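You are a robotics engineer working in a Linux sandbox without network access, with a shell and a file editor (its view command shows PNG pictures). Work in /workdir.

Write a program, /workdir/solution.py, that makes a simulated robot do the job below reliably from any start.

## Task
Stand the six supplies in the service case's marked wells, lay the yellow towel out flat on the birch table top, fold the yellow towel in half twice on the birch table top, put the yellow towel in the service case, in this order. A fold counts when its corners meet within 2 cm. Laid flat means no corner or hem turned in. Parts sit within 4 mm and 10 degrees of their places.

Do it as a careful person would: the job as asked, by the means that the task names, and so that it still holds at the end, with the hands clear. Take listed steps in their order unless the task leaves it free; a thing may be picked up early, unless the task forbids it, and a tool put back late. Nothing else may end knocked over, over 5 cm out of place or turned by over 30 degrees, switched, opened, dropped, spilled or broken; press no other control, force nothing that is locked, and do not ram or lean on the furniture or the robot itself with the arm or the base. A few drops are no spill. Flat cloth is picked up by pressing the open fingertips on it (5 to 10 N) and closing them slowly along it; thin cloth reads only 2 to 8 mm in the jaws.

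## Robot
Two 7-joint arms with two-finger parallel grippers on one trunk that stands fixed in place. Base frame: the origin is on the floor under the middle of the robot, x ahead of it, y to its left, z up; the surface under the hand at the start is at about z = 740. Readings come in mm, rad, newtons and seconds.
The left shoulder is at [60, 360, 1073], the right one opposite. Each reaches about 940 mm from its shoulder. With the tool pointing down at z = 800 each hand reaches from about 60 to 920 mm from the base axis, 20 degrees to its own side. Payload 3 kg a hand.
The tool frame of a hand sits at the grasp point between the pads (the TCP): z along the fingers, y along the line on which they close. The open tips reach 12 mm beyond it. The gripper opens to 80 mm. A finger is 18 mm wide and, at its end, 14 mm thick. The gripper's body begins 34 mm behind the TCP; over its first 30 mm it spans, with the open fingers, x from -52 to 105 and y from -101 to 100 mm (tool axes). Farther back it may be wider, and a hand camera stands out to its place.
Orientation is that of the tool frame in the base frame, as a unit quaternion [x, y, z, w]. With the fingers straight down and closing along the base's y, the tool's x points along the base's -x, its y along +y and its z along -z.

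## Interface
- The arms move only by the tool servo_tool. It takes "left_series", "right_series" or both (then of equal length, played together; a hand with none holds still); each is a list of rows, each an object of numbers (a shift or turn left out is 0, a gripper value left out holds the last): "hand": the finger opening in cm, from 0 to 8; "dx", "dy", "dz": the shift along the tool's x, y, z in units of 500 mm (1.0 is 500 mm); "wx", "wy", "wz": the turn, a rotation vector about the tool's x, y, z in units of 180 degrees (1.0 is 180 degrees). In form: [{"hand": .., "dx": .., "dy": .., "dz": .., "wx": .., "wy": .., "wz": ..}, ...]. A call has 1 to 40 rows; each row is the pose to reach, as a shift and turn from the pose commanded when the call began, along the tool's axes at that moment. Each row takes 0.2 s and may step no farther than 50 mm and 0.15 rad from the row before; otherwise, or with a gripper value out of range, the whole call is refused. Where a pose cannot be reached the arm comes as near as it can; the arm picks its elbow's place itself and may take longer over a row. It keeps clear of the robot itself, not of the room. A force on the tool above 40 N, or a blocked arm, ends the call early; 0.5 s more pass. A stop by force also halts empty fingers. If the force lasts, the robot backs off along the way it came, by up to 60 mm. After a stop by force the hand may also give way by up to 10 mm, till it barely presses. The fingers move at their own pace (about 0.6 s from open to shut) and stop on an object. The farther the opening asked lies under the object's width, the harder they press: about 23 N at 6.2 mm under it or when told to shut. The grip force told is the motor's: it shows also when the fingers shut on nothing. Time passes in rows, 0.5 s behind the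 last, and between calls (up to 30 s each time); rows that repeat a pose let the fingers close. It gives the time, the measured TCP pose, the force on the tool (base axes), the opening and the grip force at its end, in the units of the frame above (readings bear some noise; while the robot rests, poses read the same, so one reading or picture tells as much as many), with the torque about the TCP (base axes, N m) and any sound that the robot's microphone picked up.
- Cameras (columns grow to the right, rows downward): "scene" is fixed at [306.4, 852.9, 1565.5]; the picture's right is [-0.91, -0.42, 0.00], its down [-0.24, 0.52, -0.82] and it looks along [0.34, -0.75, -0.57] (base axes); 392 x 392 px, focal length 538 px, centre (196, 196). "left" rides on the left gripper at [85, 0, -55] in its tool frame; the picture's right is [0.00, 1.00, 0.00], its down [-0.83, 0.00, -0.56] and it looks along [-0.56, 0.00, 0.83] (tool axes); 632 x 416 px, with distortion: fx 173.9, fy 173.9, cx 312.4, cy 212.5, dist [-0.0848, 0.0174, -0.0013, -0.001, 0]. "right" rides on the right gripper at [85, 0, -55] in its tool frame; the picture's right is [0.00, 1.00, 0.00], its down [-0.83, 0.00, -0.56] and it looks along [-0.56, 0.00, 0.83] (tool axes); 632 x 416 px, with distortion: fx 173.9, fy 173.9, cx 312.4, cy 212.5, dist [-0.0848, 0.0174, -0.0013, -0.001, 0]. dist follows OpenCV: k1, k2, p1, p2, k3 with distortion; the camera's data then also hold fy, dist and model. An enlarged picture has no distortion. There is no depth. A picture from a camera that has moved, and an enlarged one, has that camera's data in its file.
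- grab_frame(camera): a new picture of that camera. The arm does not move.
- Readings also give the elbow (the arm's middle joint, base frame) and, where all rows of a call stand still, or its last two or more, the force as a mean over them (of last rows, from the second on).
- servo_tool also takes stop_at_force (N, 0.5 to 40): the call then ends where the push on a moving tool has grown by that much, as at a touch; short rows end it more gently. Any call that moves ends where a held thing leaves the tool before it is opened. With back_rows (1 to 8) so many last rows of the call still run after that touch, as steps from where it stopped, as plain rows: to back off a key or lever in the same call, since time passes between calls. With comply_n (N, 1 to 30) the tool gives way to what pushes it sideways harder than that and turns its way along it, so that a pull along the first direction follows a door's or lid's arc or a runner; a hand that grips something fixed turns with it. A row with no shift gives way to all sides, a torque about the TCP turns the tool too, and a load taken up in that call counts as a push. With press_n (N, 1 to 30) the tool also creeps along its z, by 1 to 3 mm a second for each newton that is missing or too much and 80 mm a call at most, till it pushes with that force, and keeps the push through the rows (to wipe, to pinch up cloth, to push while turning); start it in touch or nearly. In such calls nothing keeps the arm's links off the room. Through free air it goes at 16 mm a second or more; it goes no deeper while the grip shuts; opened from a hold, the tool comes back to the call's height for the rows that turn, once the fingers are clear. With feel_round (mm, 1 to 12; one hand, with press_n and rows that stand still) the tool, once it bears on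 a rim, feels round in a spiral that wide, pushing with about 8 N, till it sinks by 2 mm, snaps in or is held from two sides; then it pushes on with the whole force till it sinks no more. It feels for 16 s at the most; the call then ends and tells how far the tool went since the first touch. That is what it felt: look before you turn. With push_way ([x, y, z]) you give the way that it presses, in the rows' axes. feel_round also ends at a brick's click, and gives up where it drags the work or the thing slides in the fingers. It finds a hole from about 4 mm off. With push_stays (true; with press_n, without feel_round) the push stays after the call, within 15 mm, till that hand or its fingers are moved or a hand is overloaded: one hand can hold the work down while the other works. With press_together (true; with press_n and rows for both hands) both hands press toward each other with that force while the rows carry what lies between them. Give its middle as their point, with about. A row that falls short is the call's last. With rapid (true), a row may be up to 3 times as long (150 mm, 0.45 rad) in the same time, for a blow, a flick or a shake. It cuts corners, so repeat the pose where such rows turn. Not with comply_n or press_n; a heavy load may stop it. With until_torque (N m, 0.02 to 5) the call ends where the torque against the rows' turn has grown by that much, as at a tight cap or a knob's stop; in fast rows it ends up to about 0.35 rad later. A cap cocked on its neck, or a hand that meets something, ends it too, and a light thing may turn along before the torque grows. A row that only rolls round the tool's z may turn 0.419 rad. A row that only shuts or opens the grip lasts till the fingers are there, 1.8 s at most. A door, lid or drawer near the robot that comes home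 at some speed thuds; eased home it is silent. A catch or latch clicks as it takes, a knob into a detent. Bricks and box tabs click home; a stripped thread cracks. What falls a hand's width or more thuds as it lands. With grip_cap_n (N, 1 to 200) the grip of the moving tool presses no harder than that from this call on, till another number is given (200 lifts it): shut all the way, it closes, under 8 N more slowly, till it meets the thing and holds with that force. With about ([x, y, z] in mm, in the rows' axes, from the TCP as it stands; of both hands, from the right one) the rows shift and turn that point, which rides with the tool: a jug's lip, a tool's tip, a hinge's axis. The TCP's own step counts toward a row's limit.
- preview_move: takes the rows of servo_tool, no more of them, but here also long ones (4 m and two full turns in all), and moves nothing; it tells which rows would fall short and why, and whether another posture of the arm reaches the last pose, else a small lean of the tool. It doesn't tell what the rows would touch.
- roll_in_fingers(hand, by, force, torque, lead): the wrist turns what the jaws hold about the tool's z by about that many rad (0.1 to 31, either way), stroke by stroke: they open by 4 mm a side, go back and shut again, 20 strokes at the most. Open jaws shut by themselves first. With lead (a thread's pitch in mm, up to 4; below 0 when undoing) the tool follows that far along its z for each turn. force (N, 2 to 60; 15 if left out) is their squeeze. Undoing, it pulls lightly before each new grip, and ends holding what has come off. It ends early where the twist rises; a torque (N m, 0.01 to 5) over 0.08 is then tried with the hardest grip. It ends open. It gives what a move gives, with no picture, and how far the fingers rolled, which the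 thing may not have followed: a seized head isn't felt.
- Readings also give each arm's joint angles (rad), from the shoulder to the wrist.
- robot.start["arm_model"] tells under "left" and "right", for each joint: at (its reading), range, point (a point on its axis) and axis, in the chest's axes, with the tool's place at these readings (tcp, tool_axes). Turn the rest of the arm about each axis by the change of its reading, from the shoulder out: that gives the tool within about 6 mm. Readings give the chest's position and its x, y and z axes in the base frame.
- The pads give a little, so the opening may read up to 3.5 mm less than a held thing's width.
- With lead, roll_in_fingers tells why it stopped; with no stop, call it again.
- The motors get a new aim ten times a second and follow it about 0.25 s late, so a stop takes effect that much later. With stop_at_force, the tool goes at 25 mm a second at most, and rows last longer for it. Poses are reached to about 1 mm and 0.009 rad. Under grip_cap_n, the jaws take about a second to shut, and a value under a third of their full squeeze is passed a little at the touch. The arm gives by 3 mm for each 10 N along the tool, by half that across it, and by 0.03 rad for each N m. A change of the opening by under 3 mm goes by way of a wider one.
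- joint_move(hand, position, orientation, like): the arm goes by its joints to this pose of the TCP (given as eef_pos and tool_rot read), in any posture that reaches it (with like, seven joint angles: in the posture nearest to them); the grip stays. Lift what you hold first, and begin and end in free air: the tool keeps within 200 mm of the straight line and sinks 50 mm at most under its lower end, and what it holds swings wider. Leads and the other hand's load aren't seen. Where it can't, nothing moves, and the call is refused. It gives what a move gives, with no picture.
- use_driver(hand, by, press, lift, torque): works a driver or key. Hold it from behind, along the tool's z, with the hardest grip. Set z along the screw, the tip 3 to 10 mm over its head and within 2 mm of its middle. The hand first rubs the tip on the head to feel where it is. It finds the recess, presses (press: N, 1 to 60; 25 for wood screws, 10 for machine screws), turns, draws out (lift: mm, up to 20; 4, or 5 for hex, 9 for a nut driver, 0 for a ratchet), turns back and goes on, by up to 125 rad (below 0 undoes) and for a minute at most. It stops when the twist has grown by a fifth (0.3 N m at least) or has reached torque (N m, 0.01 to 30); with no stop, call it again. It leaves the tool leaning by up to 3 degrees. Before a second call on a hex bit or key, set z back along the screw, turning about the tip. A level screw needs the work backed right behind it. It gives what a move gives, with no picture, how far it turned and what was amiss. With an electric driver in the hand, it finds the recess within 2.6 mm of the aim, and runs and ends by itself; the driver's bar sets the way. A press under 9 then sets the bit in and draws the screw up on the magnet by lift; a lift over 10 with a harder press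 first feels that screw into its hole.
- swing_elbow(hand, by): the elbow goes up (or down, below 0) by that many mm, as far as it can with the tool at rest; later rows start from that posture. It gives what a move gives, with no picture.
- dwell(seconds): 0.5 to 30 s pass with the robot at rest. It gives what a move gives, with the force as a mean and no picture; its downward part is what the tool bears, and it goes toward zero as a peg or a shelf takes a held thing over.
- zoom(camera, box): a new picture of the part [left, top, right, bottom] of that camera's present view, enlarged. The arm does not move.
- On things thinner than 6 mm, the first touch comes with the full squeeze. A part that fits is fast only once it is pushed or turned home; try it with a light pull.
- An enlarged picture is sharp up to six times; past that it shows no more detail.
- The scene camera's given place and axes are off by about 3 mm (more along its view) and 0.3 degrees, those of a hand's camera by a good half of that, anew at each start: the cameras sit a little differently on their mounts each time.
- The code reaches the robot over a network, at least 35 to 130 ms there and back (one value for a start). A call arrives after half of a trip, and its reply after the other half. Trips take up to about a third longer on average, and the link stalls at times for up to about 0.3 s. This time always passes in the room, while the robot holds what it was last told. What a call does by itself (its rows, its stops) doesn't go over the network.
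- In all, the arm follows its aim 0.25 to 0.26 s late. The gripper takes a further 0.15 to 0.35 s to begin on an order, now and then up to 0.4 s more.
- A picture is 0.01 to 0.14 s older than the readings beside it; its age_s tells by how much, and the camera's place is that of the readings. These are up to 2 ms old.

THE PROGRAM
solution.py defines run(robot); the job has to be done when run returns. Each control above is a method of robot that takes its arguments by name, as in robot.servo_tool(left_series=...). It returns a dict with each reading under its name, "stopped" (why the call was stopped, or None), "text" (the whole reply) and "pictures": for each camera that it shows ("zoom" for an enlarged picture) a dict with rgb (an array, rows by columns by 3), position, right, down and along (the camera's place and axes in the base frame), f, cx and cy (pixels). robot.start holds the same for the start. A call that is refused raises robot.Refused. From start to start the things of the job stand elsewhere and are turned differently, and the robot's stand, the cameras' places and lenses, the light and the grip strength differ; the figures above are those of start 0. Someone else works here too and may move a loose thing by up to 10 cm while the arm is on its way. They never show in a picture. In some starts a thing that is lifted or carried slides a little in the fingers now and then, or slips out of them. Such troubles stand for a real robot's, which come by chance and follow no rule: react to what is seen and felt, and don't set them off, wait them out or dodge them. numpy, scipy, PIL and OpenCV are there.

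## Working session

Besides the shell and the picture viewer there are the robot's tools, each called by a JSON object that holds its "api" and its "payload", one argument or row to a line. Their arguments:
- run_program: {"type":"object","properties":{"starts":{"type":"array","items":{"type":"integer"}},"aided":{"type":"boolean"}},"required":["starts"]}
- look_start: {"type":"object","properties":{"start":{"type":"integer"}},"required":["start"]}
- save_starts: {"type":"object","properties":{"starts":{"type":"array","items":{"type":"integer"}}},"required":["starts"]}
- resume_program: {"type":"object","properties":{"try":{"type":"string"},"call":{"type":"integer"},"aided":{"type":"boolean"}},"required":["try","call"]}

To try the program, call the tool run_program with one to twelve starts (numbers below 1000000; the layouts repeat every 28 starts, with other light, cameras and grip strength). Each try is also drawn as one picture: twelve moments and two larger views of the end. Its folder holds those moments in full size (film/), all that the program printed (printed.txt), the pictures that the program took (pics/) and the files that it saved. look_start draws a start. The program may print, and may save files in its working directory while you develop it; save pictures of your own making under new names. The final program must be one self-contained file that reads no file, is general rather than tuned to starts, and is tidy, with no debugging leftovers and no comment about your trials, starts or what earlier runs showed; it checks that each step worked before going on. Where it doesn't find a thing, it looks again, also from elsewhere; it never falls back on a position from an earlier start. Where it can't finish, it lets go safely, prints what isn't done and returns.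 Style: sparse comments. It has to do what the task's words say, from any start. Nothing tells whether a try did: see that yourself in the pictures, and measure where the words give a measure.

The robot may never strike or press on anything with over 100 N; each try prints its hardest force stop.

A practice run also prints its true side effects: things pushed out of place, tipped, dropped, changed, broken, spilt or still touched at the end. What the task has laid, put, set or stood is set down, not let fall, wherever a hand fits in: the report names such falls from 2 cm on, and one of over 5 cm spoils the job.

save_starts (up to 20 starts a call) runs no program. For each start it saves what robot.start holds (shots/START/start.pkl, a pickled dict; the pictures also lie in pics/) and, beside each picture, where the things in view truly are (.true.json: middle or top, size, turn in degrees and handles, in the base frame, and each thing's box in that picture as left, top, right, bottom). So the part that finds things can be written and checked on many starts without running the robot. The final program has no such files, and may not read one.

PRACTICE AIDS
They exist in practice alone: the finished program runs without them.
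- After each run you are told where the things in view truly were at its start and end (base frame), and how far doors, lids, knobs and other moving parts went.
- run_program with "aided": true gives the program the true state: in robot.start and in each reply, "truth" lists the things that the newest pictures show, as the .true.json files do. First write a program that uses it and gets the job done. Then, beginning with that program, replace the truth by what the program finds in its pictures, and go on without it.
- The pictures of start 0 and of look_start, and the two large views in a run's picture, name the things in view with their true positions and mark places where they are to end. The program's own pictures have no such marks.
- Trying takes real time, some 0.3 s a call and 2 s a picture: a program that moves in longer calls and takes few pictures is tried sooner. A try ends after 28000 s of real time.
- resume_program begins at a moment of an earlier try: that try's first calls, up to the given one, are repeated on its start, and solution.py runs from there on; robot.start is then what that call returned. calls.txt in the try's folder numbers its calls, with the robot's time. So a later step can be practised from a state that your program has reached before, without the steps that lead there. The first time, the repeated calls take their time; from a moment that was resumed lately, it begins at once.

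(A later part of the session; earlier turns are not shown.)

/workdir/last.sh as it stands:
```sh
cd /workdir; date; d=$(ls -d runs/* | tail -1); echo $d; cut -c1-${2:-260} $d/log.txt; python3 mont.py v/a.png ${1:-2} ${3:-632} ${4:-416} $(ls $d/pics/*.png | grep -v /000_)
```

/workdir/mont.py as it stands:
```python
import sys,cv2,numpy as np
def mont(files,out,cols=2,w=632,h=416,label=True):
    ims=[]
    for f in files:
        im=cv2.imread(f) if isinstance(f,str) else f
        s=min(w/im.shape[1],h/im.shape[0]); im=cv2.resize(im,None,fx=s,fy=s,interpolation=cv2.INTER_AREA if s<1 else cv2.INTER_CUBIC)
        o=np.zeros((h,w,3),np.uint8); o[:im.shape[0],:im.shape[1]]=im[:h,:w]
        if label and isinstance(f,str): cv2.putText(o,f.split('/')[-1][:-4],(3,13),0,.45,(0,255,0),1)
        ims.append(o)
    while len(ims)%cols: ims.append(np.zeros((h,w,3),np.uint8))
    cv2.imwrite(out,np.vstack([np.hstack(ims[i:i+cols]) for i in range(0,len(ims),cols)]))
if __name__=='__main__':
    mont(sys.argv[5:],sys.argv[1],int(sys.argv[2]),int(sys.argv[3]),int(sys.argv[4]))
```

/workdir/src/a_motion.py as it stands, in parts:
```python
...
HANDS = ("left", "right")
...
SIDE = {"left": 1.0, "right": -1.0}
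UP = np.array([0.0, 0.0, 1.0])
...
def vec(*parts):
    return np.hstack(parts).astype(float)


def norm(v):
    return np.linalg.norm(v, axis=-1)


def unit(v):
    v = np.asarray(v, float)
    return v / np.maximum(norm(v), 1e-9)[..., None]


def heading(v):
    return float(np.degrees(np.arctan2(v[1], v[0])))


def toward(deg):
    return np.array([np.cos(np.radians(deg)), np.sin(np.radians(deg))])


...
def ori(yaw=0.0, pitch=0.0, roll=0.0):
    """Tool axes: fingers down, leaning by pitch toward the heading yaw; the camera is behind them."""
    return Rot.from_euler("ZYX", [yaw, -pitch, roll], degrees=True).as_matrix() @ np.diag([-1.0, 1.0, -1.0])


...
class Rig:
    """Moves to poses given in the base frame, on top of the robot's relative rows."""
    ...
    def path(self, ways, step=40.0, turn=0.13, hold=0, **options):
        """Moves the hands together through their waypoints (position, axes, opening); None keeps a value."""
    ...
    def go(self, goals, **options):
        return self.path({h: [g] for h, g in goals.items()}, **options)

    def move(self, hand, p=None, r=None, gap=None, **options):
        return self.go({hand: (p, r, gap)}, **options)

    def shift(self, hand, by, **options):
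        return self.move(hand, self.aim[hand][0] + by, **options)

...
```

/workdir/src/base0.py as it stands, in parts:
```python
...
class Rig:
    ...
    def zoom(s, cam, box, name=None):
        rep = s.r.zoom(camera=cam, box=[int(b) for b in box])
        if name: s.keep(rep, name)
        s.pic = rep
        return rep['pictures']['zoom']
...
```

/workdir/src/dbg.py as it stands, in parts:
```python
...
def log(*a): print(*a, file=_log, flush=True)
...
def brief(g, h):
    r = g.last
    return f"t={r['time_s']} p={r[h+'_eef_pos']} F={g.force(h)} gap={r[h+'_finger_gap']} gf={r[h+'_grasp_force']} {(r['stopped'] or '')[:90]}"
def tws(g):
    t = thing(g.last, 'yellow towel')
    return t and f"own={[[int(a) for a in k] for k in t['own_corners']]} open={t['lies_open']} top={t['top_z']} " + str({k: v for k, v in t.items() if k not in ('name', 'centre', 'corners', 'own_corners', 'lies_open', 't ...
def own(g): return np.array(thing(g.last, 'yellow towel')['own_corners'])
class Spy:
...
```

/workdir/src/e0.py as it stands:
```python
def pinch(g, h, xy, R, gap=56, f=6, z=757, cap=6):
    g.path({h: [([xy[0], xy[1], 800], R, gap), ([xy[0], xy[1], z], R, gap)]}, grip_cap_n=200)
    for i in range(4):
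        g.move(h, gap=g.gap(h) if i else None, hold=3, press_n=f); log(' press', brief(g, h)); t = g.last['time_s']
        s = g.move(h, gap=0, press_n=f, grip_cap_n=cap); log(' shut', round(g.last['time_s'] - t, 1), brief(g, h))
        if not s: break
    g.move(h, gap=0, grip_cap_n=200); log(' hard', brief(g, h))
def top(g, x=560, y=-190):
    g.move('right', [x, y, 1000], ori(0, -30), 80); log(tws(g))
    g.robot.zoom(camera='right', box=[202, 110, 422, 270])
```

View /workdir/v/a.png

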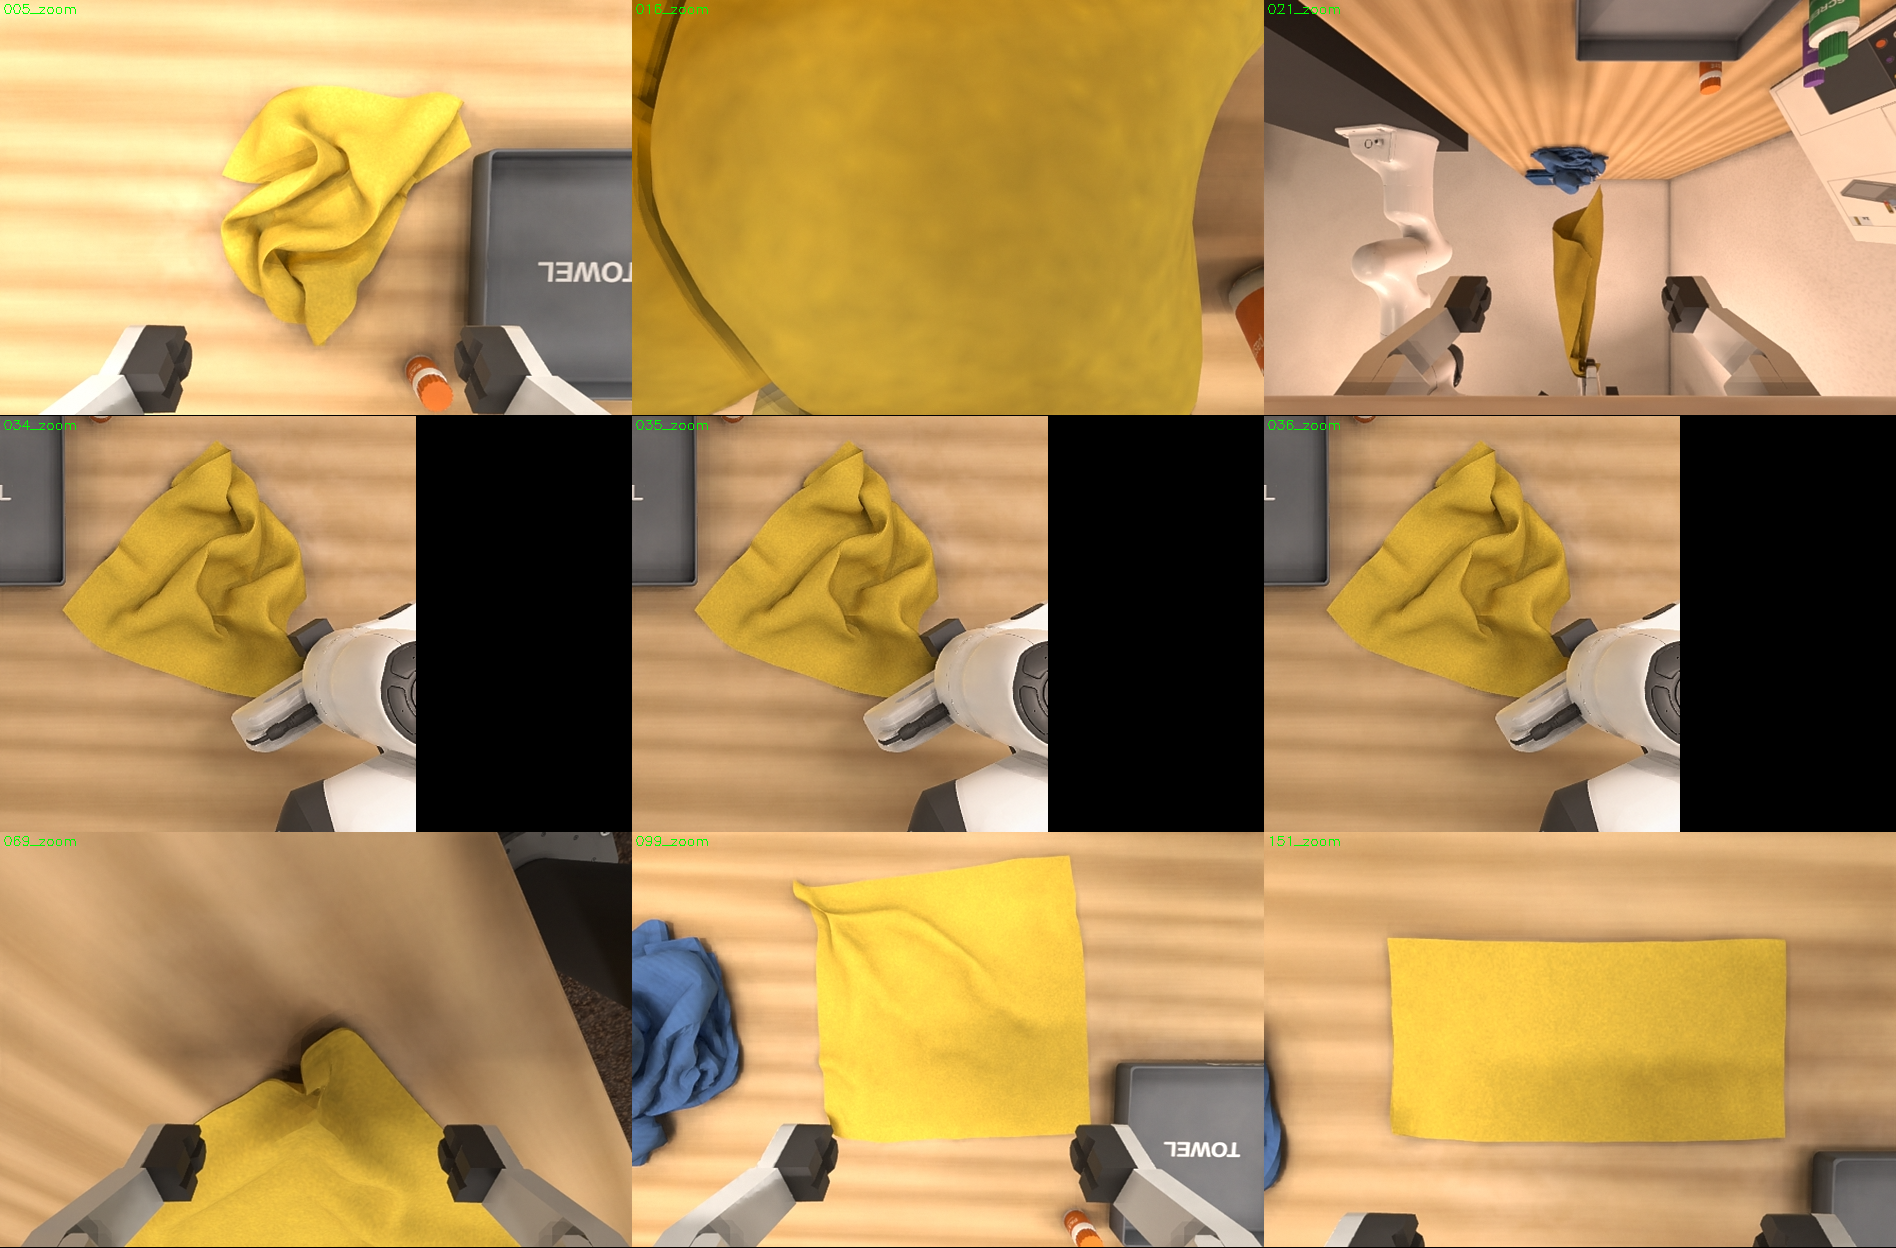

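```bash
cd /workdir && cat > src/e5.py <<'EOF'
def bar(g, c, a, w, z, lean, roll=0, gap=None):
    lean = lean if isinstance(lean, dict) else {h: lean for h in HANDS}
    return {h: (vec(vec(c) + SIDE[h] * w * toward(a), z), ori(a + (180 if h == 'left' else 0), lean[h], roll * SIDE[h]), gap) for h in HANDS}
def seq(g, L, **kw):
    g.path({h: [b[h] for b in L] for h in HANDS}, **kw); log(tws(g))
EOF
cat > src/e6.py <<'EOF'
def run(robot):
    robot = Spy(robot)
    g = Rig(robot)
    K = own(g)[:, :2]
    u = unit(K[0] - K[3] + K[1] - K[2]); v = np.array([-u[1], u[0]])
    S = {'left': (K[3] + K[0]) / 2 - 16 * v, 'right': (K[2] + K[1] + 4 * u) / 2 + 16 * v}
    a = heading(S['left'] - S['right']); w = norm(S['left'] - S['right']) / 2; c = (S['left'] + S['right']) / 2
    seq(g, [bar(g, c, a, w, 900, 0, 0, 48)])
    for h in HANDS: pinch(g, h, S[h], g.aim[h][1], 48); log(tws(g))
    seq(g, [bar(g, c, a, w, 950, 0), bar(g, [495, -100], 90, w, 950, 0), bar(g, [495, 0], 90, w, 930, 0)], step=15, hold=4)
    seq(g, [bar(g, [495, 0], 90, w, 900, 0), bar(g, [405, 0], 90, w, 865, 0)], step=10)
    seq(g, [bar(g, [320, 0], 90, w, 760, 0, 18)], step=10)
    seq(g, [bar(g, [320, 0], 90, w, 760, 0, 18, 30)], hold=1)
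    seq(g, [bar(g, [315, 0], 90, w, 810, 0, 0, 30), bar(g, [400, 0], 90, w, 900, 0, 0, 30)], step=15)
    g.move('left', [450, 300, 950], ori(-150))
    top(g, 450, 0)
    K = own(g)[:, :2]
    A, B = (K[0] + K[3]) / 2, (K[1] + K[2]) / 2; a = heading(A - B) - 90; m = (A + B) / 2
    c = m - 77 * toward(a); w = 63
    L = {'left': 0, 'right': 18}
    b = bar(g, c, a, w, 830, L, 0, 54)
    g.go({'right': b['right']}); g.go({'left': b['left']})
    for h in HANDS: pinch(g, h, b[h][0], b[h][1], 54, 10, 759, 200); log(tws(g))
    for h in HANDS: robot.zoom(camera=h, box=[162, 140, 462, 340])
    seq(g, [bar(g, c, a, w, 925, 9)], step=15, hold=3)
    for h in HANDS: log(brief(g, h))
    robot.zoom(camera='scene', box=[0, 0, 392, 392])
    seq(g, [bar(g, [400, 110], 0, w, 920, 9)], step=15, turn=0.08, hold=4)
    seq(g, [bar(g, [400, 110], 0, w, 900, 9), bar(g, [400, 20], 0, w, 865, 9)], step=10)
    seq(g, [bar(g, [400, -70], 0, w, 763, 9, 18)], step=10)
    seq(g, [bar(g, [400, -70], 0, w, 763, 9, 18, 30)], hold=1)
    seq(g, [bar(g, [400, -75], 0, w, 810, 9, 0, 30), bar(g, [400, -75], 0, w, 900, 9, 0, 30)], step=15)
    g.move('left', [520, 250, 950], ori(-150))
    top(g, 450, 0)
EOF
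cat src/a_motion.py src/dbg.py src/e0.py src/e5.py src/e6.py > solution.py
```

```text
(no output)
```

{"api": "resume_program", "payload": {
  "try": "011_start2",
  "call": 98,
  "aided": true
}}

```text
start 2: the program ran to its end; ended at 283 s after 39 calls; force stops 0; side effects: none; picture: runs/019_start2/film.png
truly, at the start (base frame, mm): air duster can middle [805.0, 205.0, 789.0], turned -64.0 degrees; screen cleaner bottle middle [754.0, 69.0, 781.0], turned 169.0 degrees; foam swab tube middle [799.0, 270.0, 782.0], turned -26.0 degrees; thermal paste jar middle [711.0, -44.0, 763.0], turned -108.0 degrees; fan oil bottle middle [814.0, 135.0, 773.0], turned -86.0 degrees; solder coil tube middle [792.0, 16.0, 776.0], turned -65.0 degrees; yellow towel middle [572.0, -133.0, 759.0], its own corners [[688.0, -130.0, 744.0], [641.0, -169.0, 741.0], [538.0, -218.0, 741.0], [514.0, -4.0, 741.0]], 29% lying open; birch table top top [661.0, 65.0, 740.0], turned 90.0 degrees; service case top [621.0, 97.0, 747.0], turned 90.0 degrees; tube shield middle [739.0, 355.0, 771.0], turned -90.0 degrees; service case middle [621.0, 140.0, 756.0], turned -90.0 degrees; fuse cap middle [683.0, 355.0, 753.0], turned -90.0 degrees; amplifier knob middle [627.0, 355.0, 749.0], turned -110.0 degrees; amplifier knob middle [571.0, 355.0, 749.0], turned -65.0 degrees; tube shield middle [795.0, 355.0, 771.0], turned -90.0 degrees; amplifier knob middle [627.0, 415.0, 749.0], turned -30.0 degrees
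truly, at the end (base frame, mm): air duster can middle [805.0, 205.0, 789.0], turned -64.0 degrees; screen cleaner bottle middle [754.0, 69.0, 781.0], turned 169.0 degrees; foam swab tube middle [799.0, 270.0, 782.0], turned -26.0 degrees; thermal paste jar middle [711.0, -44.0, 763.0], turned -108.0 degrees; fan oil bottle middle [814.0, 135.0, 773.0], turned -86.0 degrees; solder coil tube middle [792.0, 16.0, 776.0], turned -65.0 degrees; yellow towel middle [391.0, -6.0, 746.0], its own corners [[476.0, 65.0, 741.0], [465.0, 28.0, 741.0], [413.0, 65.0, 741.0], [406.0, 79.0, 741.0]], 30% lying open; birch table top top [661.0, 65.0, 740.0], turned 90.0 degrees; service case top [621.0, 97.0, 747.0], turned 90.0 degrees; amplifier knob middle [571.0, 355.0, 749.0], turned -65.0 degrees; service case middle [621.0, 140.0, 756.0], turned -90.0 degrees; amplifier knob middle [627.0, 355.0, 749.0], turned -110.0 degrees; amplifier knob middle [571.0, 415.0, 749.0], turned -130.0 degrees; fuse cap middle [683.0, 355.0, 753.0], turned -90.0 degrees; amplifier knob middle [627.0, 415.0, 749.0], turned -30.0 degrees; tube shield middle [739.0, 355.0, 771.0], turned -90.0 degrees
```

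```bash
cd /workdir && bash last.sh 3 200 500 330
```

```text
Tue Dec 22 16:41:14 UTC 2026
runs/019_start2
own=[[604, -28, 741], [617, -338, 755], [316, -365, 748], [293, -64, 741]] open=0.96 top=755.0 
 press t=201.4 p=[448.8, -62.6, 753.8] F=[-0.89  0.94  4.4 ] gap=48.4 gf=0.1 
 shut 5.3 t=206.7 p=[448.5, -62.8, 753.9] F=[-1.1 -0.5  4.3] gap=3.0 gf=8.1 
 hard t=208.0 p=[448.5, -62.9, 753.9] F=[-0.74 -0.43  4.45] gap=2.3 gf=40.1 
own=[[582, -21, 741], [619, -331, 755], [314, -361, 749], [313, -50, 741]] open=0.92 top=756.0 
 press t=211.0 p=[467.4, -335.2, 754.4] F=[-1.18 -0.05  4.85] gap=48.2 gf=0.4 
 shut 5.4 t=216.4 p=[467.9, -335.0, 754.5] F=[-0.3  0.4  1.6] gap=2.8 gf=8.1 
 hard t=217.7 p=[467.9, -335.0, 754.0] F=[-1.25  0.11  7.85] gap=2.3 gf=40.2 
own=[[586, -26, 741], [600, -339, 755], [336, -365, 749], [311, -53, 741]] open=0.88 top=757.0 
own=[[492, 161, 775], [515, -148, 781], [486, -155, 774], [487, 157, 779]] open=0.08 top=933.0 
own=[[475, 163, 741], [475, -148, 753], [471, -154, 741], [466, 157, 741]] open=0.25 top=869.0 
own=[[466, 164, 742], [461, -148, 758], [464, -156, 741], [462, 158, 741]] open=0.49 top=763.0 
own=[[466, 164, 742], [461, -148, 758], [464, -156, 741], [462, 158, 741]] open=0.5 top=758.0 
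own=[[466, 164, 742], [461, -148, 758], [464, -156, 741], [462, 158, 741]] open=0.5 top=758.0 
own=[[466, 164, 742], [461, -148, 758], [464, -156, 741], [462, 158, 741]] open=0.5 top=758.0 
 press t=250.6 p=[450.4, 4.9, 754.9] F=[-1.7   0.5   7.27] gap=54.5 gf=0.0 
 shut 2.4 t=253.0 p=[450.7, 4.9, 754.9] F=[-0.1  0.1  8.8] gap=2.2 gf=24.6 
 hard t=253.8 p=[450.6, 4.9, 754.9] F=[0.13 0.4  9.36] gap=2.2 gf=24.7 
own=[[485, 139, 741], [477, -126, 757], [471, -147, 741], [470, 148, 741]] open=0.48 top=757.0 
 press t=256.4 p=[323.8, 6.6, 756.0] F=[-1.16 -0.64  7.44] gap=53.8 gf=0.1 
 shut 3.0 t=259.4 p=[324.0, 6.8, 756.3] F=[0.7 0.4 3.5] gap=4.3 gf=40.0 
 hard t=260.2 p=[323.9, 6.7, 756.4] F=[-1.04 -1.41 11.44] gap=4.2 gf=40.1 
own=[[471, 142, 741], [462, -128, 757], [457, -149, 741], [459, 150, 741]] open=0.46 top=761.0 
own=[[466, 14, 767], [451, -25, 774], [411, -31, 741], [406, 42, 741]] open=0.1 top=926.0 
t=264.0 p=[449.6, 6.0, 922.1] F=[ 0.14 -0.04  0.22] gap=2.3 gf=24.8 
t=264.0 p=[323.7, 5.0, 921.6] F=[-0.24  0.25  0.18] gap=3.0 gf=40.6 
own=[[478, 114, 766], [461, 74, 773], [407, 62, 741], [406, 76, 741]] open=0.1 top=924.0 
own=[[477, 106, 741], [453, 59, 741], [408, 62, 741], [406, 76, 741]] open=0.18 top=869.0 
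own=[[477, 63, 741], [465, 28, 741], [412, 63, 741], [405, 77, 741]] open=0.28 top=774.0 
own=[[476, 65, 741], [465, 28, 741], [413, 65, 741], [406, 79, 741]] open=0.3 top=772.0 
own=[[476, 65, 741], [465, 28, 741], [413, 65, 741], [406, 79, 741]] open=0.3 top=770.0 
own=[[476, 65, 741], [465, 28, 741], [413, 65, 741], [406, 79, 741]] open=0.3 top=770.0 
```

View /workdir/v/a.png

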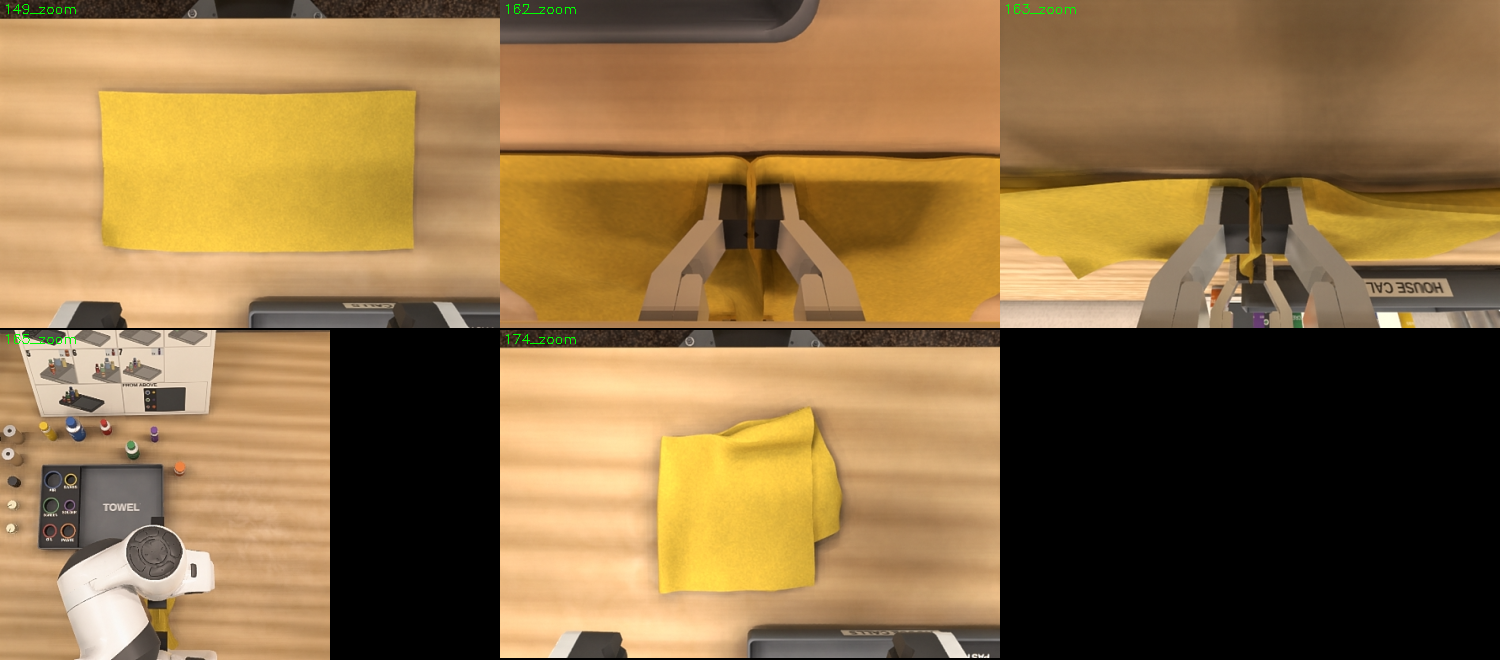

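```bash
cd /workdir && grep -n zoom runs/019_start2/calls.txt | tail -6; cat > src/e7.py <<'EOF'
def run(robot):
    robot = Spy(robot)
    g = Rig(robot)
    h = 'left'
    g.move('right', [400, -420, 950], ori(0))
    g.move(h, [450, 0, 850], ori(-179), 54)
    for y, f, G in ((5, 10, 54), (-70, 20, 54), (75, 6, 54)):
        K0 = own(g); x = 450
        R = ori(-179)
        g.path({h: [([x, y, 790], R, G), ([x, y, 759], R, G)]}, grip_cap_n=200)
        g.move(h, hold=5, press_n=f)
        for gap in (46, 38, 30, 22, 14, 8, 0):
            g.move(h, gap=gap, press_n=f)
            K = own(g) - K0
            log(f, gap, 'top', K[0][1], K[1][1], 'bottom', K[3][1], K[2][1], brief(g, h))
            if gap in (38, 22, 8, 0): robot.zoom(camera=h, box=[232, 215, 392, 320])
        for i in range(3):
            if not g.move(h, gap=54, grip_cap_n=200): break
        g.shift(h, 30 * UP); log(tws(g))
EOF
cat src/a_motion.py src/dbg.py src/e0.py src/e5.py src/e7.py > solution.py
```

```text
97:97 191.4 s zoom
115:115 242.6 s zoom
126:126 260.3 s zoom
127:127 260.4 s zoom
129:129 264.1 s zoom
137:137 283.1 s zoom
```

{"api": "resume_program", "payload": {
  "try": "019_start2",
  "call": 114,
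  "aided": true
}}

```text
start 2: the program ran to its end; ended at 303 s after 47 calls; force stops 0; side effects: none; picture: runs/020_start2/film.png
truly, at the start (base frame, mm): air duster can middle [805.0, 205.0, 789.0], turned -64.0 degrees; screen cleaner bottle middle [754.0, 69.0, 781.0], turned 169.0 degrees; foam swab tube middle [799.0, 270.0, 782.0], turned -26.0 degrees; thermal paste jar middle [711.0, -44.0, 763.0], turned -108.0 degrees; fan oil bottle middle [814.0, 135.0, 773.0], turned -86.0 degrees; solder coil tube middle [792.0, 16.0, 776.0], turned -65.0 degrees; yellow towel middle [572.0, -133.0, 759.0], its own corners [[688.0, -130.0, 744.0], [641.0, -169.0, 741.0], [538.0, -218.0, 741.0], [514.0, -4.0, 741.0]], 29% lying open; birch table top top [661.0, 65.0, 740.0], turned 90.0 degrees; service case top [621.0, 97.0, 747.0], turned 90.0 degrees; tube shield middle [739.0, 355.0, 771.0], turned -90.0 degrees; service case middle [621.0, 140.0, 756.0], turned -90.0 degrees; fuse cap middle [683.0, 355.0, 753.0], turned -90.0 degrees; amplifier knob middle [627.0, 355.0, 749.0], turned -110.0 degrees; amplifier knob middle [571.0, 355.0, 749.0], turned -65.0 degrees; tube shield middle [795.0, 355.0, 771.0], turned -90.0 degrees; amplifier knob middle [627.0, 415.0, 749.0], turned -30.0 degrees
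truly, at the end (base frame, mm): air duster can middle [805.0, 205.0, 789.0], turned -64.0 degrees; screen cleaner bottle middle [754.0, 69.0, 781.0], turned 169.0 degrees; foam swab tube middle [799.0, 270.0, 782.0], turned -26.0 degrees; thermal paste jar middle [711.0, -44.0, 763.0], turned -108.0 degrees; fan oil bottle middle [814.0, 135.0, 773.0], turned -86.0 degrees; solder coil tube middle [792.0, 16.0, 776.0], turned -65.0 degrees; yellow towel middle [407.0, 4.0, 744.0], its own corners [[496.0, 130.0, 741.0], [480.0, -136.0, 758.0], [478.0, -149.0, 741.0], [474.0, 153.0, 741.0]], 49% lying open; birch table top top [661.0, 65.0, 740.0], turned 90.0 degrees; service case top [621.0, 97.0, 747.0], turned 90.0 degrees; service case middle [621.0, 140.0, 756.0], turned -90.0 degrees; blue t-shirt middle [506.0, -554.0, 781.0], its own corners (two of the hem, then the upper outer ends) [[370.0, -510.0, 742.0], [506.0, -536.0, 741.0], [420.0, -630.0, 743.0], [436.0, -475.0, 741.0]], the middle of its top edge [645.0, -562.0, 749.0], 13% lying open; amplifier knob middle [571.0, 355.0, 749.0], turned -65.0 degrees; amplifier knob middle [627.0, 355.0, 749.0], turned -110.0 degrees; amplifier knob middle [571.0, 415.0, 749.0], turned -130.0 degrees; fuse cap middle [683.0, 355.0, 753.0], turned -90.0 degrees; amplifier knob middle [627.0, 415.0, 749.0], turned -30.0 degrees
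```

```bash
cd /workdir && bash last.sh 4 200 380 250
```

```text
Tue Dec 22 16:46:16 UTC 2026
runs/020_start2
10 46 top -6.0 4.0 bottom -6.0 4.0 t=252.4 p=[451.5, 4.3, 754.9] F=[-0.6  1.4  9.5] gap=44.9 gf=1.8 
10 38 top -12.0 8.0 bottom -11.0 7.0 t=254.1 p=[451.3, 4.1, 755.0] F=[ 0.4 -0.7  9.2] gap=37.9 gf=0.0 
10 30 top -18.0 13.0 bottom -11.0 8.0 t=256.1 p=[451.3, 4.7, 754.9] F=[ 0.  -0.7 10.4] gap=28.5 gf=1.6 
10 22 top -22.0 18.0 bottom -11.0 8.0 t=257.8 p=[451.2, 4.7, 755.0] F=[0.6 0.  8.9] gap=22.1 gf=0.1 
10 14 top -26.0 21.0 bottom -11.0 7.0 t=259.2 p=[451.3, 4.3, 755.0] F=[-0.7  0.8  9.9] gap=16.4 gf=0.1 
10 8 top -26.0 20.0 bottom -11.0 7.0 t=260.6 p=[451.4, 3.8, 754.9] F=[-1.  -0.5 11.6] gap=7.9 gf=0.0 
10 0 top -26.0 21.0 bottom -11.0 7.0 t=261.7 p=[451.4, 4.1, 755.0] F=[ 0.9 -3.   9.5] gap=2.4 gf=26.7 
own=[[481, 150, 741], [470, -139, 758], [468, -154, 741], [465, 158, 741]] open=0.51 top=758.0 
20 46 top -2.0 3.0 bottom -3.0 1.0 t=269.0 p=[451.3, -71.2, 754.6] F=[-2.   1.5 19.8] gap=48.0 gf=0.1 
20 38 top -6.0 9.0 bottom -7.0 7.0 t=270.0 p=[451.6, -71.0, 754.6] F=[ 0.1  1.2 19.3] gap=36.4 gf=1.9 
   [23] stopped in row 1 (left hand): the held thing left the tool; the commanded pose is now the measured one
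20 30 top -7.0 8.0 bottom -9.0 0.0 t=271.4 p=[452.4, -71.6, 755.3] F=[-0.4  1.1  2.8] gap=28.9 gf=0.0 stopped in row 1 (left hand): the held thing left the tool; the commanded pose is now the 
20 22 top -7.0 11.0 bottom -10.0 2.0 t=272.6 p=[453.7, -72.7, 754.8] F=[-3.3  1.6 20.1] gap=21.3 gf=4.1 
20 14 top -7.0 12.0 bottom -11.0 2.0 t=274.0 p=[454.0, -73.6, 754.7] F=[-2.7  0.1 19.4] gap=15.0 gf=5.3 
   [27] stopped in row 1 (left hand): the held thing left the tool; the commanded pose is now the measured one
20 8 top -9.0 12.0 bottom -12.0 -1.0 t=275.2 p=[454.1, -73.0, 755.1] F=[-1.1  0.6  3.9] gap=8.3 gf=0.0 stopped in row 1 (left hand): the held thing left the tool; the commanded pose is now the 
20 0 top -9.0 14.0 bottom -12.0 -1.0 t=276.5 p=[454.8, -73.9, 754.7] F=[-5.8  3.5 19.5] gap=2.5 gf=24.9 
own=[[490, 141, 741], [474, -146, 758], [472, -159, 741], [474, 146, 741]] open=0.49 top=758.0 
6 46 top -5.0 -1.0 bottom -5.0 0.0 t=289.9 p=[449.1, 74.6, 755.0] F=[1.1 0.2 2.7] gap=44.1 gf=0.8 
6 38 top -9.0 1.0 bottom -9.0 1.0 t=291.4 p=[449.2, 73.7, 754.8] F=[-0.5  0.8  4.9] gap=38.3 gf=0.1 
6 30 top -12.0 3.0 bottom -12.0 4.0 t=293.3 p=[449.3, 74.1, 754.9] F=[ 1.  -0.7  4.7] gap=32.4 gf=0.0 
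6 22 top -17.0 8.0 bottom -17.0 8.0 t=294.6 p=[449.6, 74.3, 755.0] F=[ 0.6 -0.3  4.9] gap=22.0 gf=0.0 
6 14 top -23.0 8.0 bottom -19.0 9.0 t=296.6 p=[449.2, 73.8, 755.0] F=[-1.1 -1.1  5.2] gap=10.4 gf=25.7 
6 8 top -23.0 8.0 bottom -19.0 9.0 t=298.3 p=[449.3, 73.9, 755.0] F=[0.6 2.4 5. ] gap=10.5 gf=22.9 
6 0 top -25.0 9.0 bottom -19.0 10.0 t=299.7 p=[448.9, 73.7, 754.7] F=[ 0.2 -1.1  4.8] gap=7.4 gf=39.6 
own=[[496, 130, 741], [480, -136, 758], [478, -149, 741], [474, 153, 741]] open=0.49 top=768.0 
```

View /workdir/v/a.png

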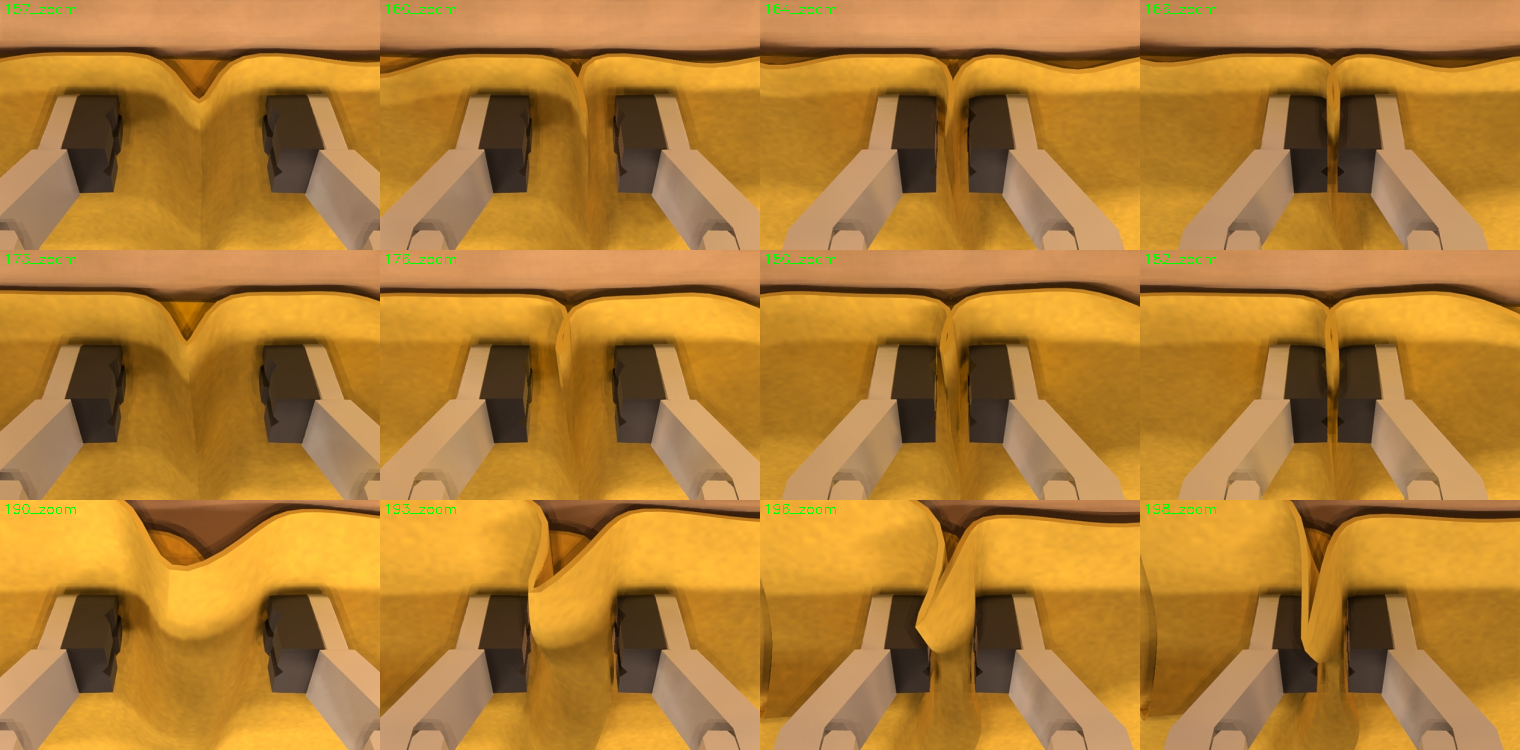

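```bash
cd /workdir && cat > src/e7.py <<'EOF'
def run(robot):
    robot = Spy(robot)
    g = Rig(robot)
    K = own(g)[:, :2]
    A, B = (K[0] + K[3]) / 2, (K[1] + K[2]) / 2; a = heading(A - B) - 90; m = (A + B) / 2
    c = m - 77 * toward(a); w = 63
    L = {'left': 3, 'right': 15}
    b = bar(g, c, a, w, 830, L, 0, 64)
    g.go({'right': b['right']}); g.go({'left': b['left']})
    h = 'right'; pinch(g, h, b[h][0], b[h][1], 64, 8, 759, 7); log(tws(g))
    robot.zoom(camera='left', box=[162, 140, 462, 340])
    g.shift(h, 15 * UP, step=5); log(tws(g))
    robot.zoom(camera='left', box=[162, 140, 462, 340])
    h = 'left'; pinch(g, h, b[h][0], b[h][1], 54, 8, 759, 7); log(tws(g))
    for h in HANDS: robot.zoom(camera=h, box=[162, 140, 462, 340])
    seq(g, [bar(g, c, a, w, 925, 9)], step=15, hold=3)
    for h in HANDS: log(brief(g, h))
    seq(g, [bar(g, [400, 110], 0, w, 920, 9)], step=15, turn=0.08, hold=4)
    seq(g, [bar(g, [400, 110], 0, w, 895, 9), bar(g, [400, 20], 0, w, 860, 9)], step=10)
    seq(g, [bar(g, [400, -70], 0, w, 763, 9, 18)], step=10)
    seq(g, [bar(g, [400, -70], 0, w, 763, 9, 18, 30)], hold=1)
    seq(g, [bar(g, [400, -75], 0, w, 810, 9, 0, 30), bar(g, [400, -75], 0, w, 900, 9, 0, 30)], step=15)
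    g.move('left', [520, 250, 950], ori(-150))
    top(g, 450, 0)
EOF
cat src/a_motion.py src/dbg.py src/e0.py src/e5.py src/e7.py > solution.py
```

```text
(no output)
```

{"api": "resume_program", "payload": {
  "try": "019_start2",
  "call": 114,
  "aided": true
}}

```text
start 2: the program ran to its end; ended at 291 s after 24 calls; force stops 0; side effects: none; picture: runs/021_start2/film.png
truly, at the start (base frame, mm): air duster can middle [805.0, 205.0, 789.0], turned -64.0 degrees; screen cleaner bottle middle [754.0, 69.0, 781.0], turned 169.0 degrees; foam swab tube middle [799.0, 270.0, 782.0], turned -26.0 degrees; thermal paste jar middle [711.0, -44.0, 763.0], turned -108.0 degrees; fan oil bottle middle [814.0, 135.0, 773.0], turned -86.0 degrees; solder coil tube middle [792.0, 16.0, 776.0], turned -65.0 degrees; yellow towel middle [572.0, -133.0, 759.0], its own corners [[688.0, -130.0, 744.0], [641.0, -169.0, 741.0], [538.0, -218.0, 741.0], [514.0, -4.0, 741.0]], 29% lying open; birch table top top [661.0, 65.0, 740.0], turned 90.0 degrees; service case top [621.0, 97.0, 747.0], turned 90.0 degrees; tube shield middle [739.0, 355.0, 771.0], turned -90.0 degrees; service case middle [621.0, 140.0, 756.0], turned -90.0 degrees; fuse cap middle [683.0, 355.0, 753.0], turned -90.0 degrees; amplifier knob middle [627.0, 355.0, 749.0], turned -110.0 degrees; amplifier knob middle [571.0, 355.0, 749.0], turned -65.0 degrees; tube shield middle [795.0, 355.0, 771.0], turned -90.0 degrees; amplifier knob middle [627.0, 415.0, 749.0], turned -30.0 degrees
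truly, at the end (base frame, mm): air duster can middle [805.0, 205.0, 789.0], turned -64.0 degrees; screen cleaner bottle middle [754.0, 69.0, 781.0], turned 169.0 degrees; foam swab tube middle [799.0, 270.0, 782.0], turned -26.0 degrees; thermal paste jar middle [711.0, -44.0, 763.0], turned -108.0 degrees; fan oil bottle middle [814.0, 135.0, 773.0], turned -86.0 degrees; solder coil tube middle [792.0, 16.0, 776.0], turned -65.0 degrees; yellow towel middle [397.0, -18.0, 747.0], its own corners [[472.0, 63.0, 741.0], [464.0, 48.0, 741.0], [437.0, 77.0, 744.0], [468.0, 59.0, 741.0]], 25% lying open; birch table top top [661.0, 65.0, 740.0], turned 90.0 degrees; service case top [621.0, 97.0, 747.0], turned 90.0 degrees; service case middle [621.0, 140.0, 756.0], turned -90.0 degrees; amplifier knob middle [571.0, 355.0, 749.0], turned -65.0 degrees; amplifier knob middle [627.0, 355.0, 749.0], turned -110.0 degrees; amplifier knob middle [571.0, 415.0, 749.0], turned -130.0 degrees; fuse cap middle [683.0, 355.0, 753.0], turned -90.0 degrees; amplifier knob middle [627.0, 415.0, 749.0], turned -30.0 degrees; tube shield middle [739.0, 355.0, 771.0], turned -90.0 degrees
```

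```bash
cd /workdir && bash last.sh 3 200 500 330
```

```text
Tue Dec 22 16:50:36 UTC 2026
runs/021_start2
 press t=251.8 p=[326.7, 6.2, 756.1] F=[-1.11 -0.82  5.7 ] gap=64.2 gf=0.2 
 shut 5.6 t=257.4 p=[327.6, 6.7, 756.0] F=[ 0.2 -1.3  8.2] gap=3.9 gf=15.9 
 hard t=258.1 p=[327.6, 6.7, 756.0] F=[-0.44 -0.82  8.29] gap=3.9 gf=16.1 
own=[[445, 157, 742], [435, -144, 758], [438, -154, 741], [443, 151, 741]] open=0.46 top=763.0 
own=[[444, 155, 742], [437, -144, 757], [440, -154, 741], [442, 149, 741]] open=0.45 top=775.0 
 press t=262.9 p=[448.4, 3.8, 755.3] F=[-1.    0.69  5.28] gap=54.4 gf=0.1 
 shut 4.7 t=267.6 p=[448.8, 4.9, 755.1] F=[0.  1.5 8.4] gap=13.7 gf=5.6 
 hard t=268.9 p=[448.8, 4.8, 755.3] F=[0.18 2.44 8.48] gap=5.3 gf=11.4 
own=[[461, 133, 742], [453, -126, 756], [455, -139, 741], [457, 130, 741]] open=0.42 top=776.0 
own=[[464, 22, 790], [445, -12, 782], [428, 4, 754], [458, 21, 790]] open=0.08 top=932.0 
t=272.7 p=[447.8, 4.4, 923.9] F=[-2.89  0.05 -0.3 ] gap=4.1 gf=40.3 
t=272.7 p=[323.2, 3.1, 925.4] F=[ 2.63 -0.15  0.51] gap=3.9 gf=15.0 
own=[[480, 124, 785], [461, 89, 778], [444, 106, 749], [473, 123, 785]] open=0.07 top=927.0 
own=[[479, 82, 741], [464, 52, 741], [447, 89, 741], [474, 74, 741]] open=0.14 top=867.0 
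own=[[474, 54, 741], [467, 39, 741], [440, 68, 744], [470, 50, 741]] open=0.24 top=770.0 
own=[[472, 63, 741], [464, 48, 741], [437, 77, 744], [468, 59, 741]] open=0.25 top=771.0 
own=[[472, 63, 741], [464, 48, 741], [437, 77, 744], [468, 59, 741]] open=0.25 top=770.0 
own=[[472, 63, 741], [464, 48, 741], [437, 77, 744], [468, 59, 741]] open=0.25 top=770.0 
```

View /workdir/v/a.png

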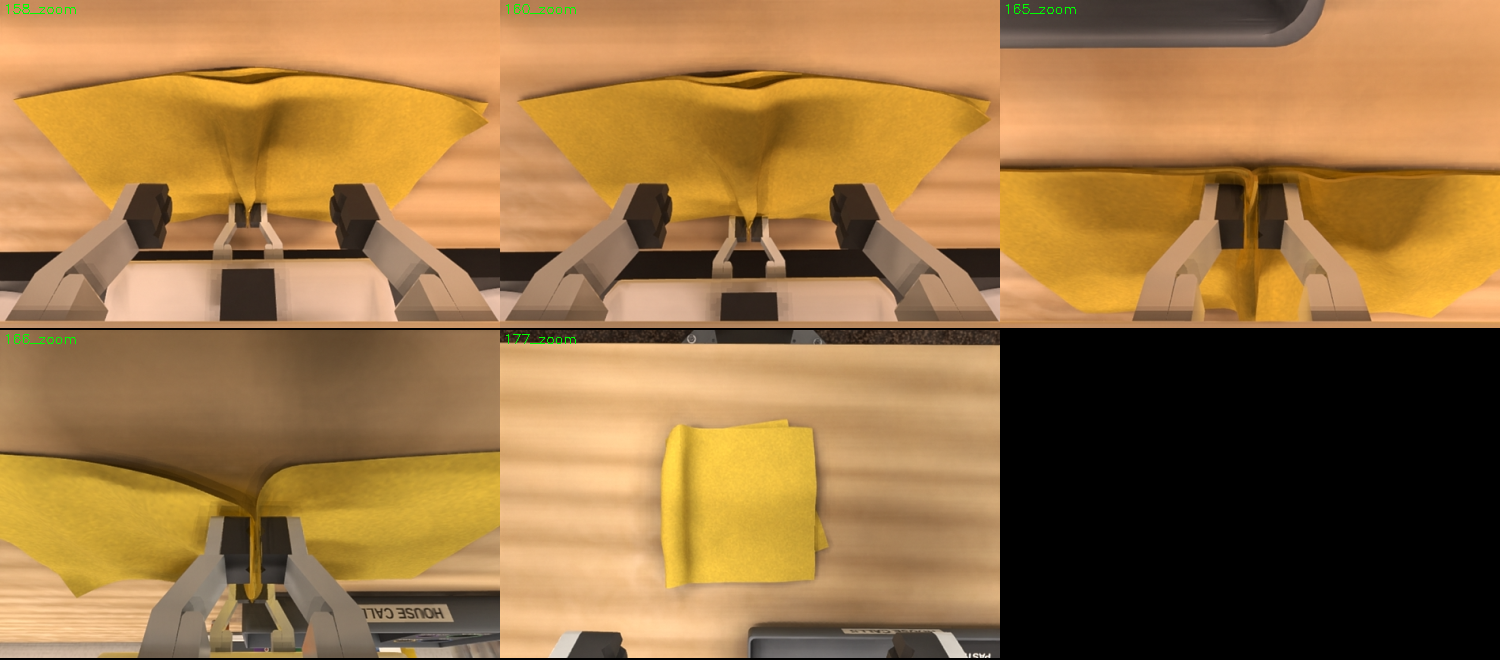

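```bash
cd /workdir && cat > src/e7.py <<'EOF'
def both(g, gap=None, **kw):
    s = g.go({h: (None, None, gap) for h in HANDS}, **kw)
    for h in HANDS: log('  ', h, gap, brief(g, h))
    log(tws(g)); return s
def run(robot):
    robot = Spy(robot)
    g = Rig(robot)
    K = own(g)[:, :2]
    A, B = (K[0] + K[3]) / 2, (K[1] + K[2]) / 2; a = heading(A - B) - 90; m = (A + B) / 2
    c = m - 77 * toward(a); w = 63
    L = {'left': 6, 'right': 12}
    b = bar(g, c, a, w, 830, L, 0, 60)
    g.go({'right': b['right']}); g.go({'left': b['left']})
    seq(g, [bar(g, c, a, w, 759, L, 0, 60)])
    both(g, hold=5, press_n=8)
    both(g, 44, press_n=8)
    for h in HANDS: robot.zoom(camera=h, box=[162, 140, 462, 340])
    both(g, 0, press_n=8, grip_cap_n=7)
    both(g, 0, grip_cap_n=200)
    for h in HANDS: robot.zoom(camera=h, box=[162, 140, 462, 340])
    seq(g, [bar(g, c, a, w, 925, 9)], step=15, hold=3)
    for h in HANDS: log(brief(g, h))
    robot.zoom(camera='left', box=[162, 60, 462, 260])
    seq(g, [bar(g, [400, 110], 0, w, 920, 9)], step=15, turn=0.08, hold=4)
    seq(g, [bar(g, [400, 110], 0, w, 885, 9), bar(g, [400, 20], 0, w, 850, 9)], step=10)
    seq(g, [bar(g, [400, -70], 0, w, 763, 9, 18)], step=10)
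    seq(g, [bar(g, [400, -70], 0, w, 763, 9, 18, 30)], hold=1)
    seq(g, [bar(g, [400, -130], 0, w, 764, 9, 0, 60), bar(g, [400, -130], 0, w, 900, 9, 0, 60)], step=10)
    g.move('left', [520, 250, 950], ori(-150))
    top(g, 450, 0)
EOF
cat src/a_motion.py src/dbg.py src/e0.py src/e5.py src/e7.py > solution.py
```

```text
(no output)
```

{"api": "resume_program", "payload": {
  "try": "019_start2",
  "call": 114,
  "aided": true
}}

```text
start 2: the program ran to its end; ended at 283 s after 21 calls; force stops 0; side effects: none; picture: runs/022_start2/film.png
truly, at the start (base frame, mm): air duster can middle [805.0, 205.0, 789.0], turned -64.0 degrees; screen cleaner bottle middle [754.0, 69.0, 781.0], turned 169.0 degrees; foam swab tube middle [799.0, 270.0, 782.0], turned -26.0 degrees; thermal paste jar middle [711.0, -44.0, 763.0], turned -108.0 degrees; fan oil bottle middle [814.0, 135.0, 773.0], turned -86.0 degrees; solder coil tube middle [792.0, 16.0, 776.0], turned -65.0 degrees; yellow towel middle [572.0, -133.0, 759.0], its own corners [[688.0, -130.0, 744.0], [641.0, -169.0, 741.0], [538.0, -218.0, 741.0], [514.0, -4.0, 741.0]], 29% lying open; birch table top top [661.0, 65.0, 740.0], turned 90.0 degrees; service case top [621.0, 97.0, 747.0], turned 90.0 degrees; tube shield middle [739.0, 355.0, 771.0], turned -90.0 degrees; service case middle [621.0, 140.0, 756.0], turned -90.0 degrees; fuse cap middle [683.0, 355.0, 753.0], turned -90.0 degrees; amplifier knob middle [627.0, 355.0, 749.0], turned -110.0 degrees; amplifier knob middle [571.0, 355.0, 749.0], turned -65.0 degrees; tube shield middle [795.0, 355.0, 771.0], turned -90.0 degrees; amplifier knob middle [627.0, 415.0, 749.0], turned -30.0 degrees
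truly, at the end (base frame, mm): air duster can middle [805.0, 205.0, 789.0], turned -64.0 degrees; screen cleaner bottle middle [754.0, 69.0, 781.0], turned 169.0 degrees; foam swab tube middle [799.0, 270.0, 782.0], turned -26.0 degrees; thermal paste jar middle [711.0, -44.0, 763.0], turned -108.0 degrees; fan oil bottle middle [814.0, 135.0, 773.0], turned -86.0 degrees; solder coil tube middle [792.0, 16.0, 776.0], turned -65.0 degrees; yellow towel middle [387.0, -8.0, 745.0], its own corners [[479.0, 46.0, 749.0], [476.0, 26.0, 741.0], [382.0, 42.0, 741.0], [385.0, 91.0, 748.0]], 31% lying open; birch table top top [661.0, 65.0, 740.0], turned 90.0 degrees; service case top [621.0, 97.0, 747.0], turned 90.0 degrees; service case middle [621.0, 140.0, 756.0], turned -90.0 degrees; amplifier knob middle [571.0, 355.0, 749.0], turned -65.0 degrees; amplifier knob middle [627.0, 355.0, 749.0], turned -110.0 degrees; amplifier knob middle [571.0, 415.0, 749.0], turned -130.0 degrees; fuse cap middle [683.0, 355.0, 753.0], turned -90.0 degrees; amplifier knob middle [627.0, 415.0, 749.0], turned -30.0 degrees; tube shield middle [739.0, 355.0, 771.0], turned -90.0 degrees
```

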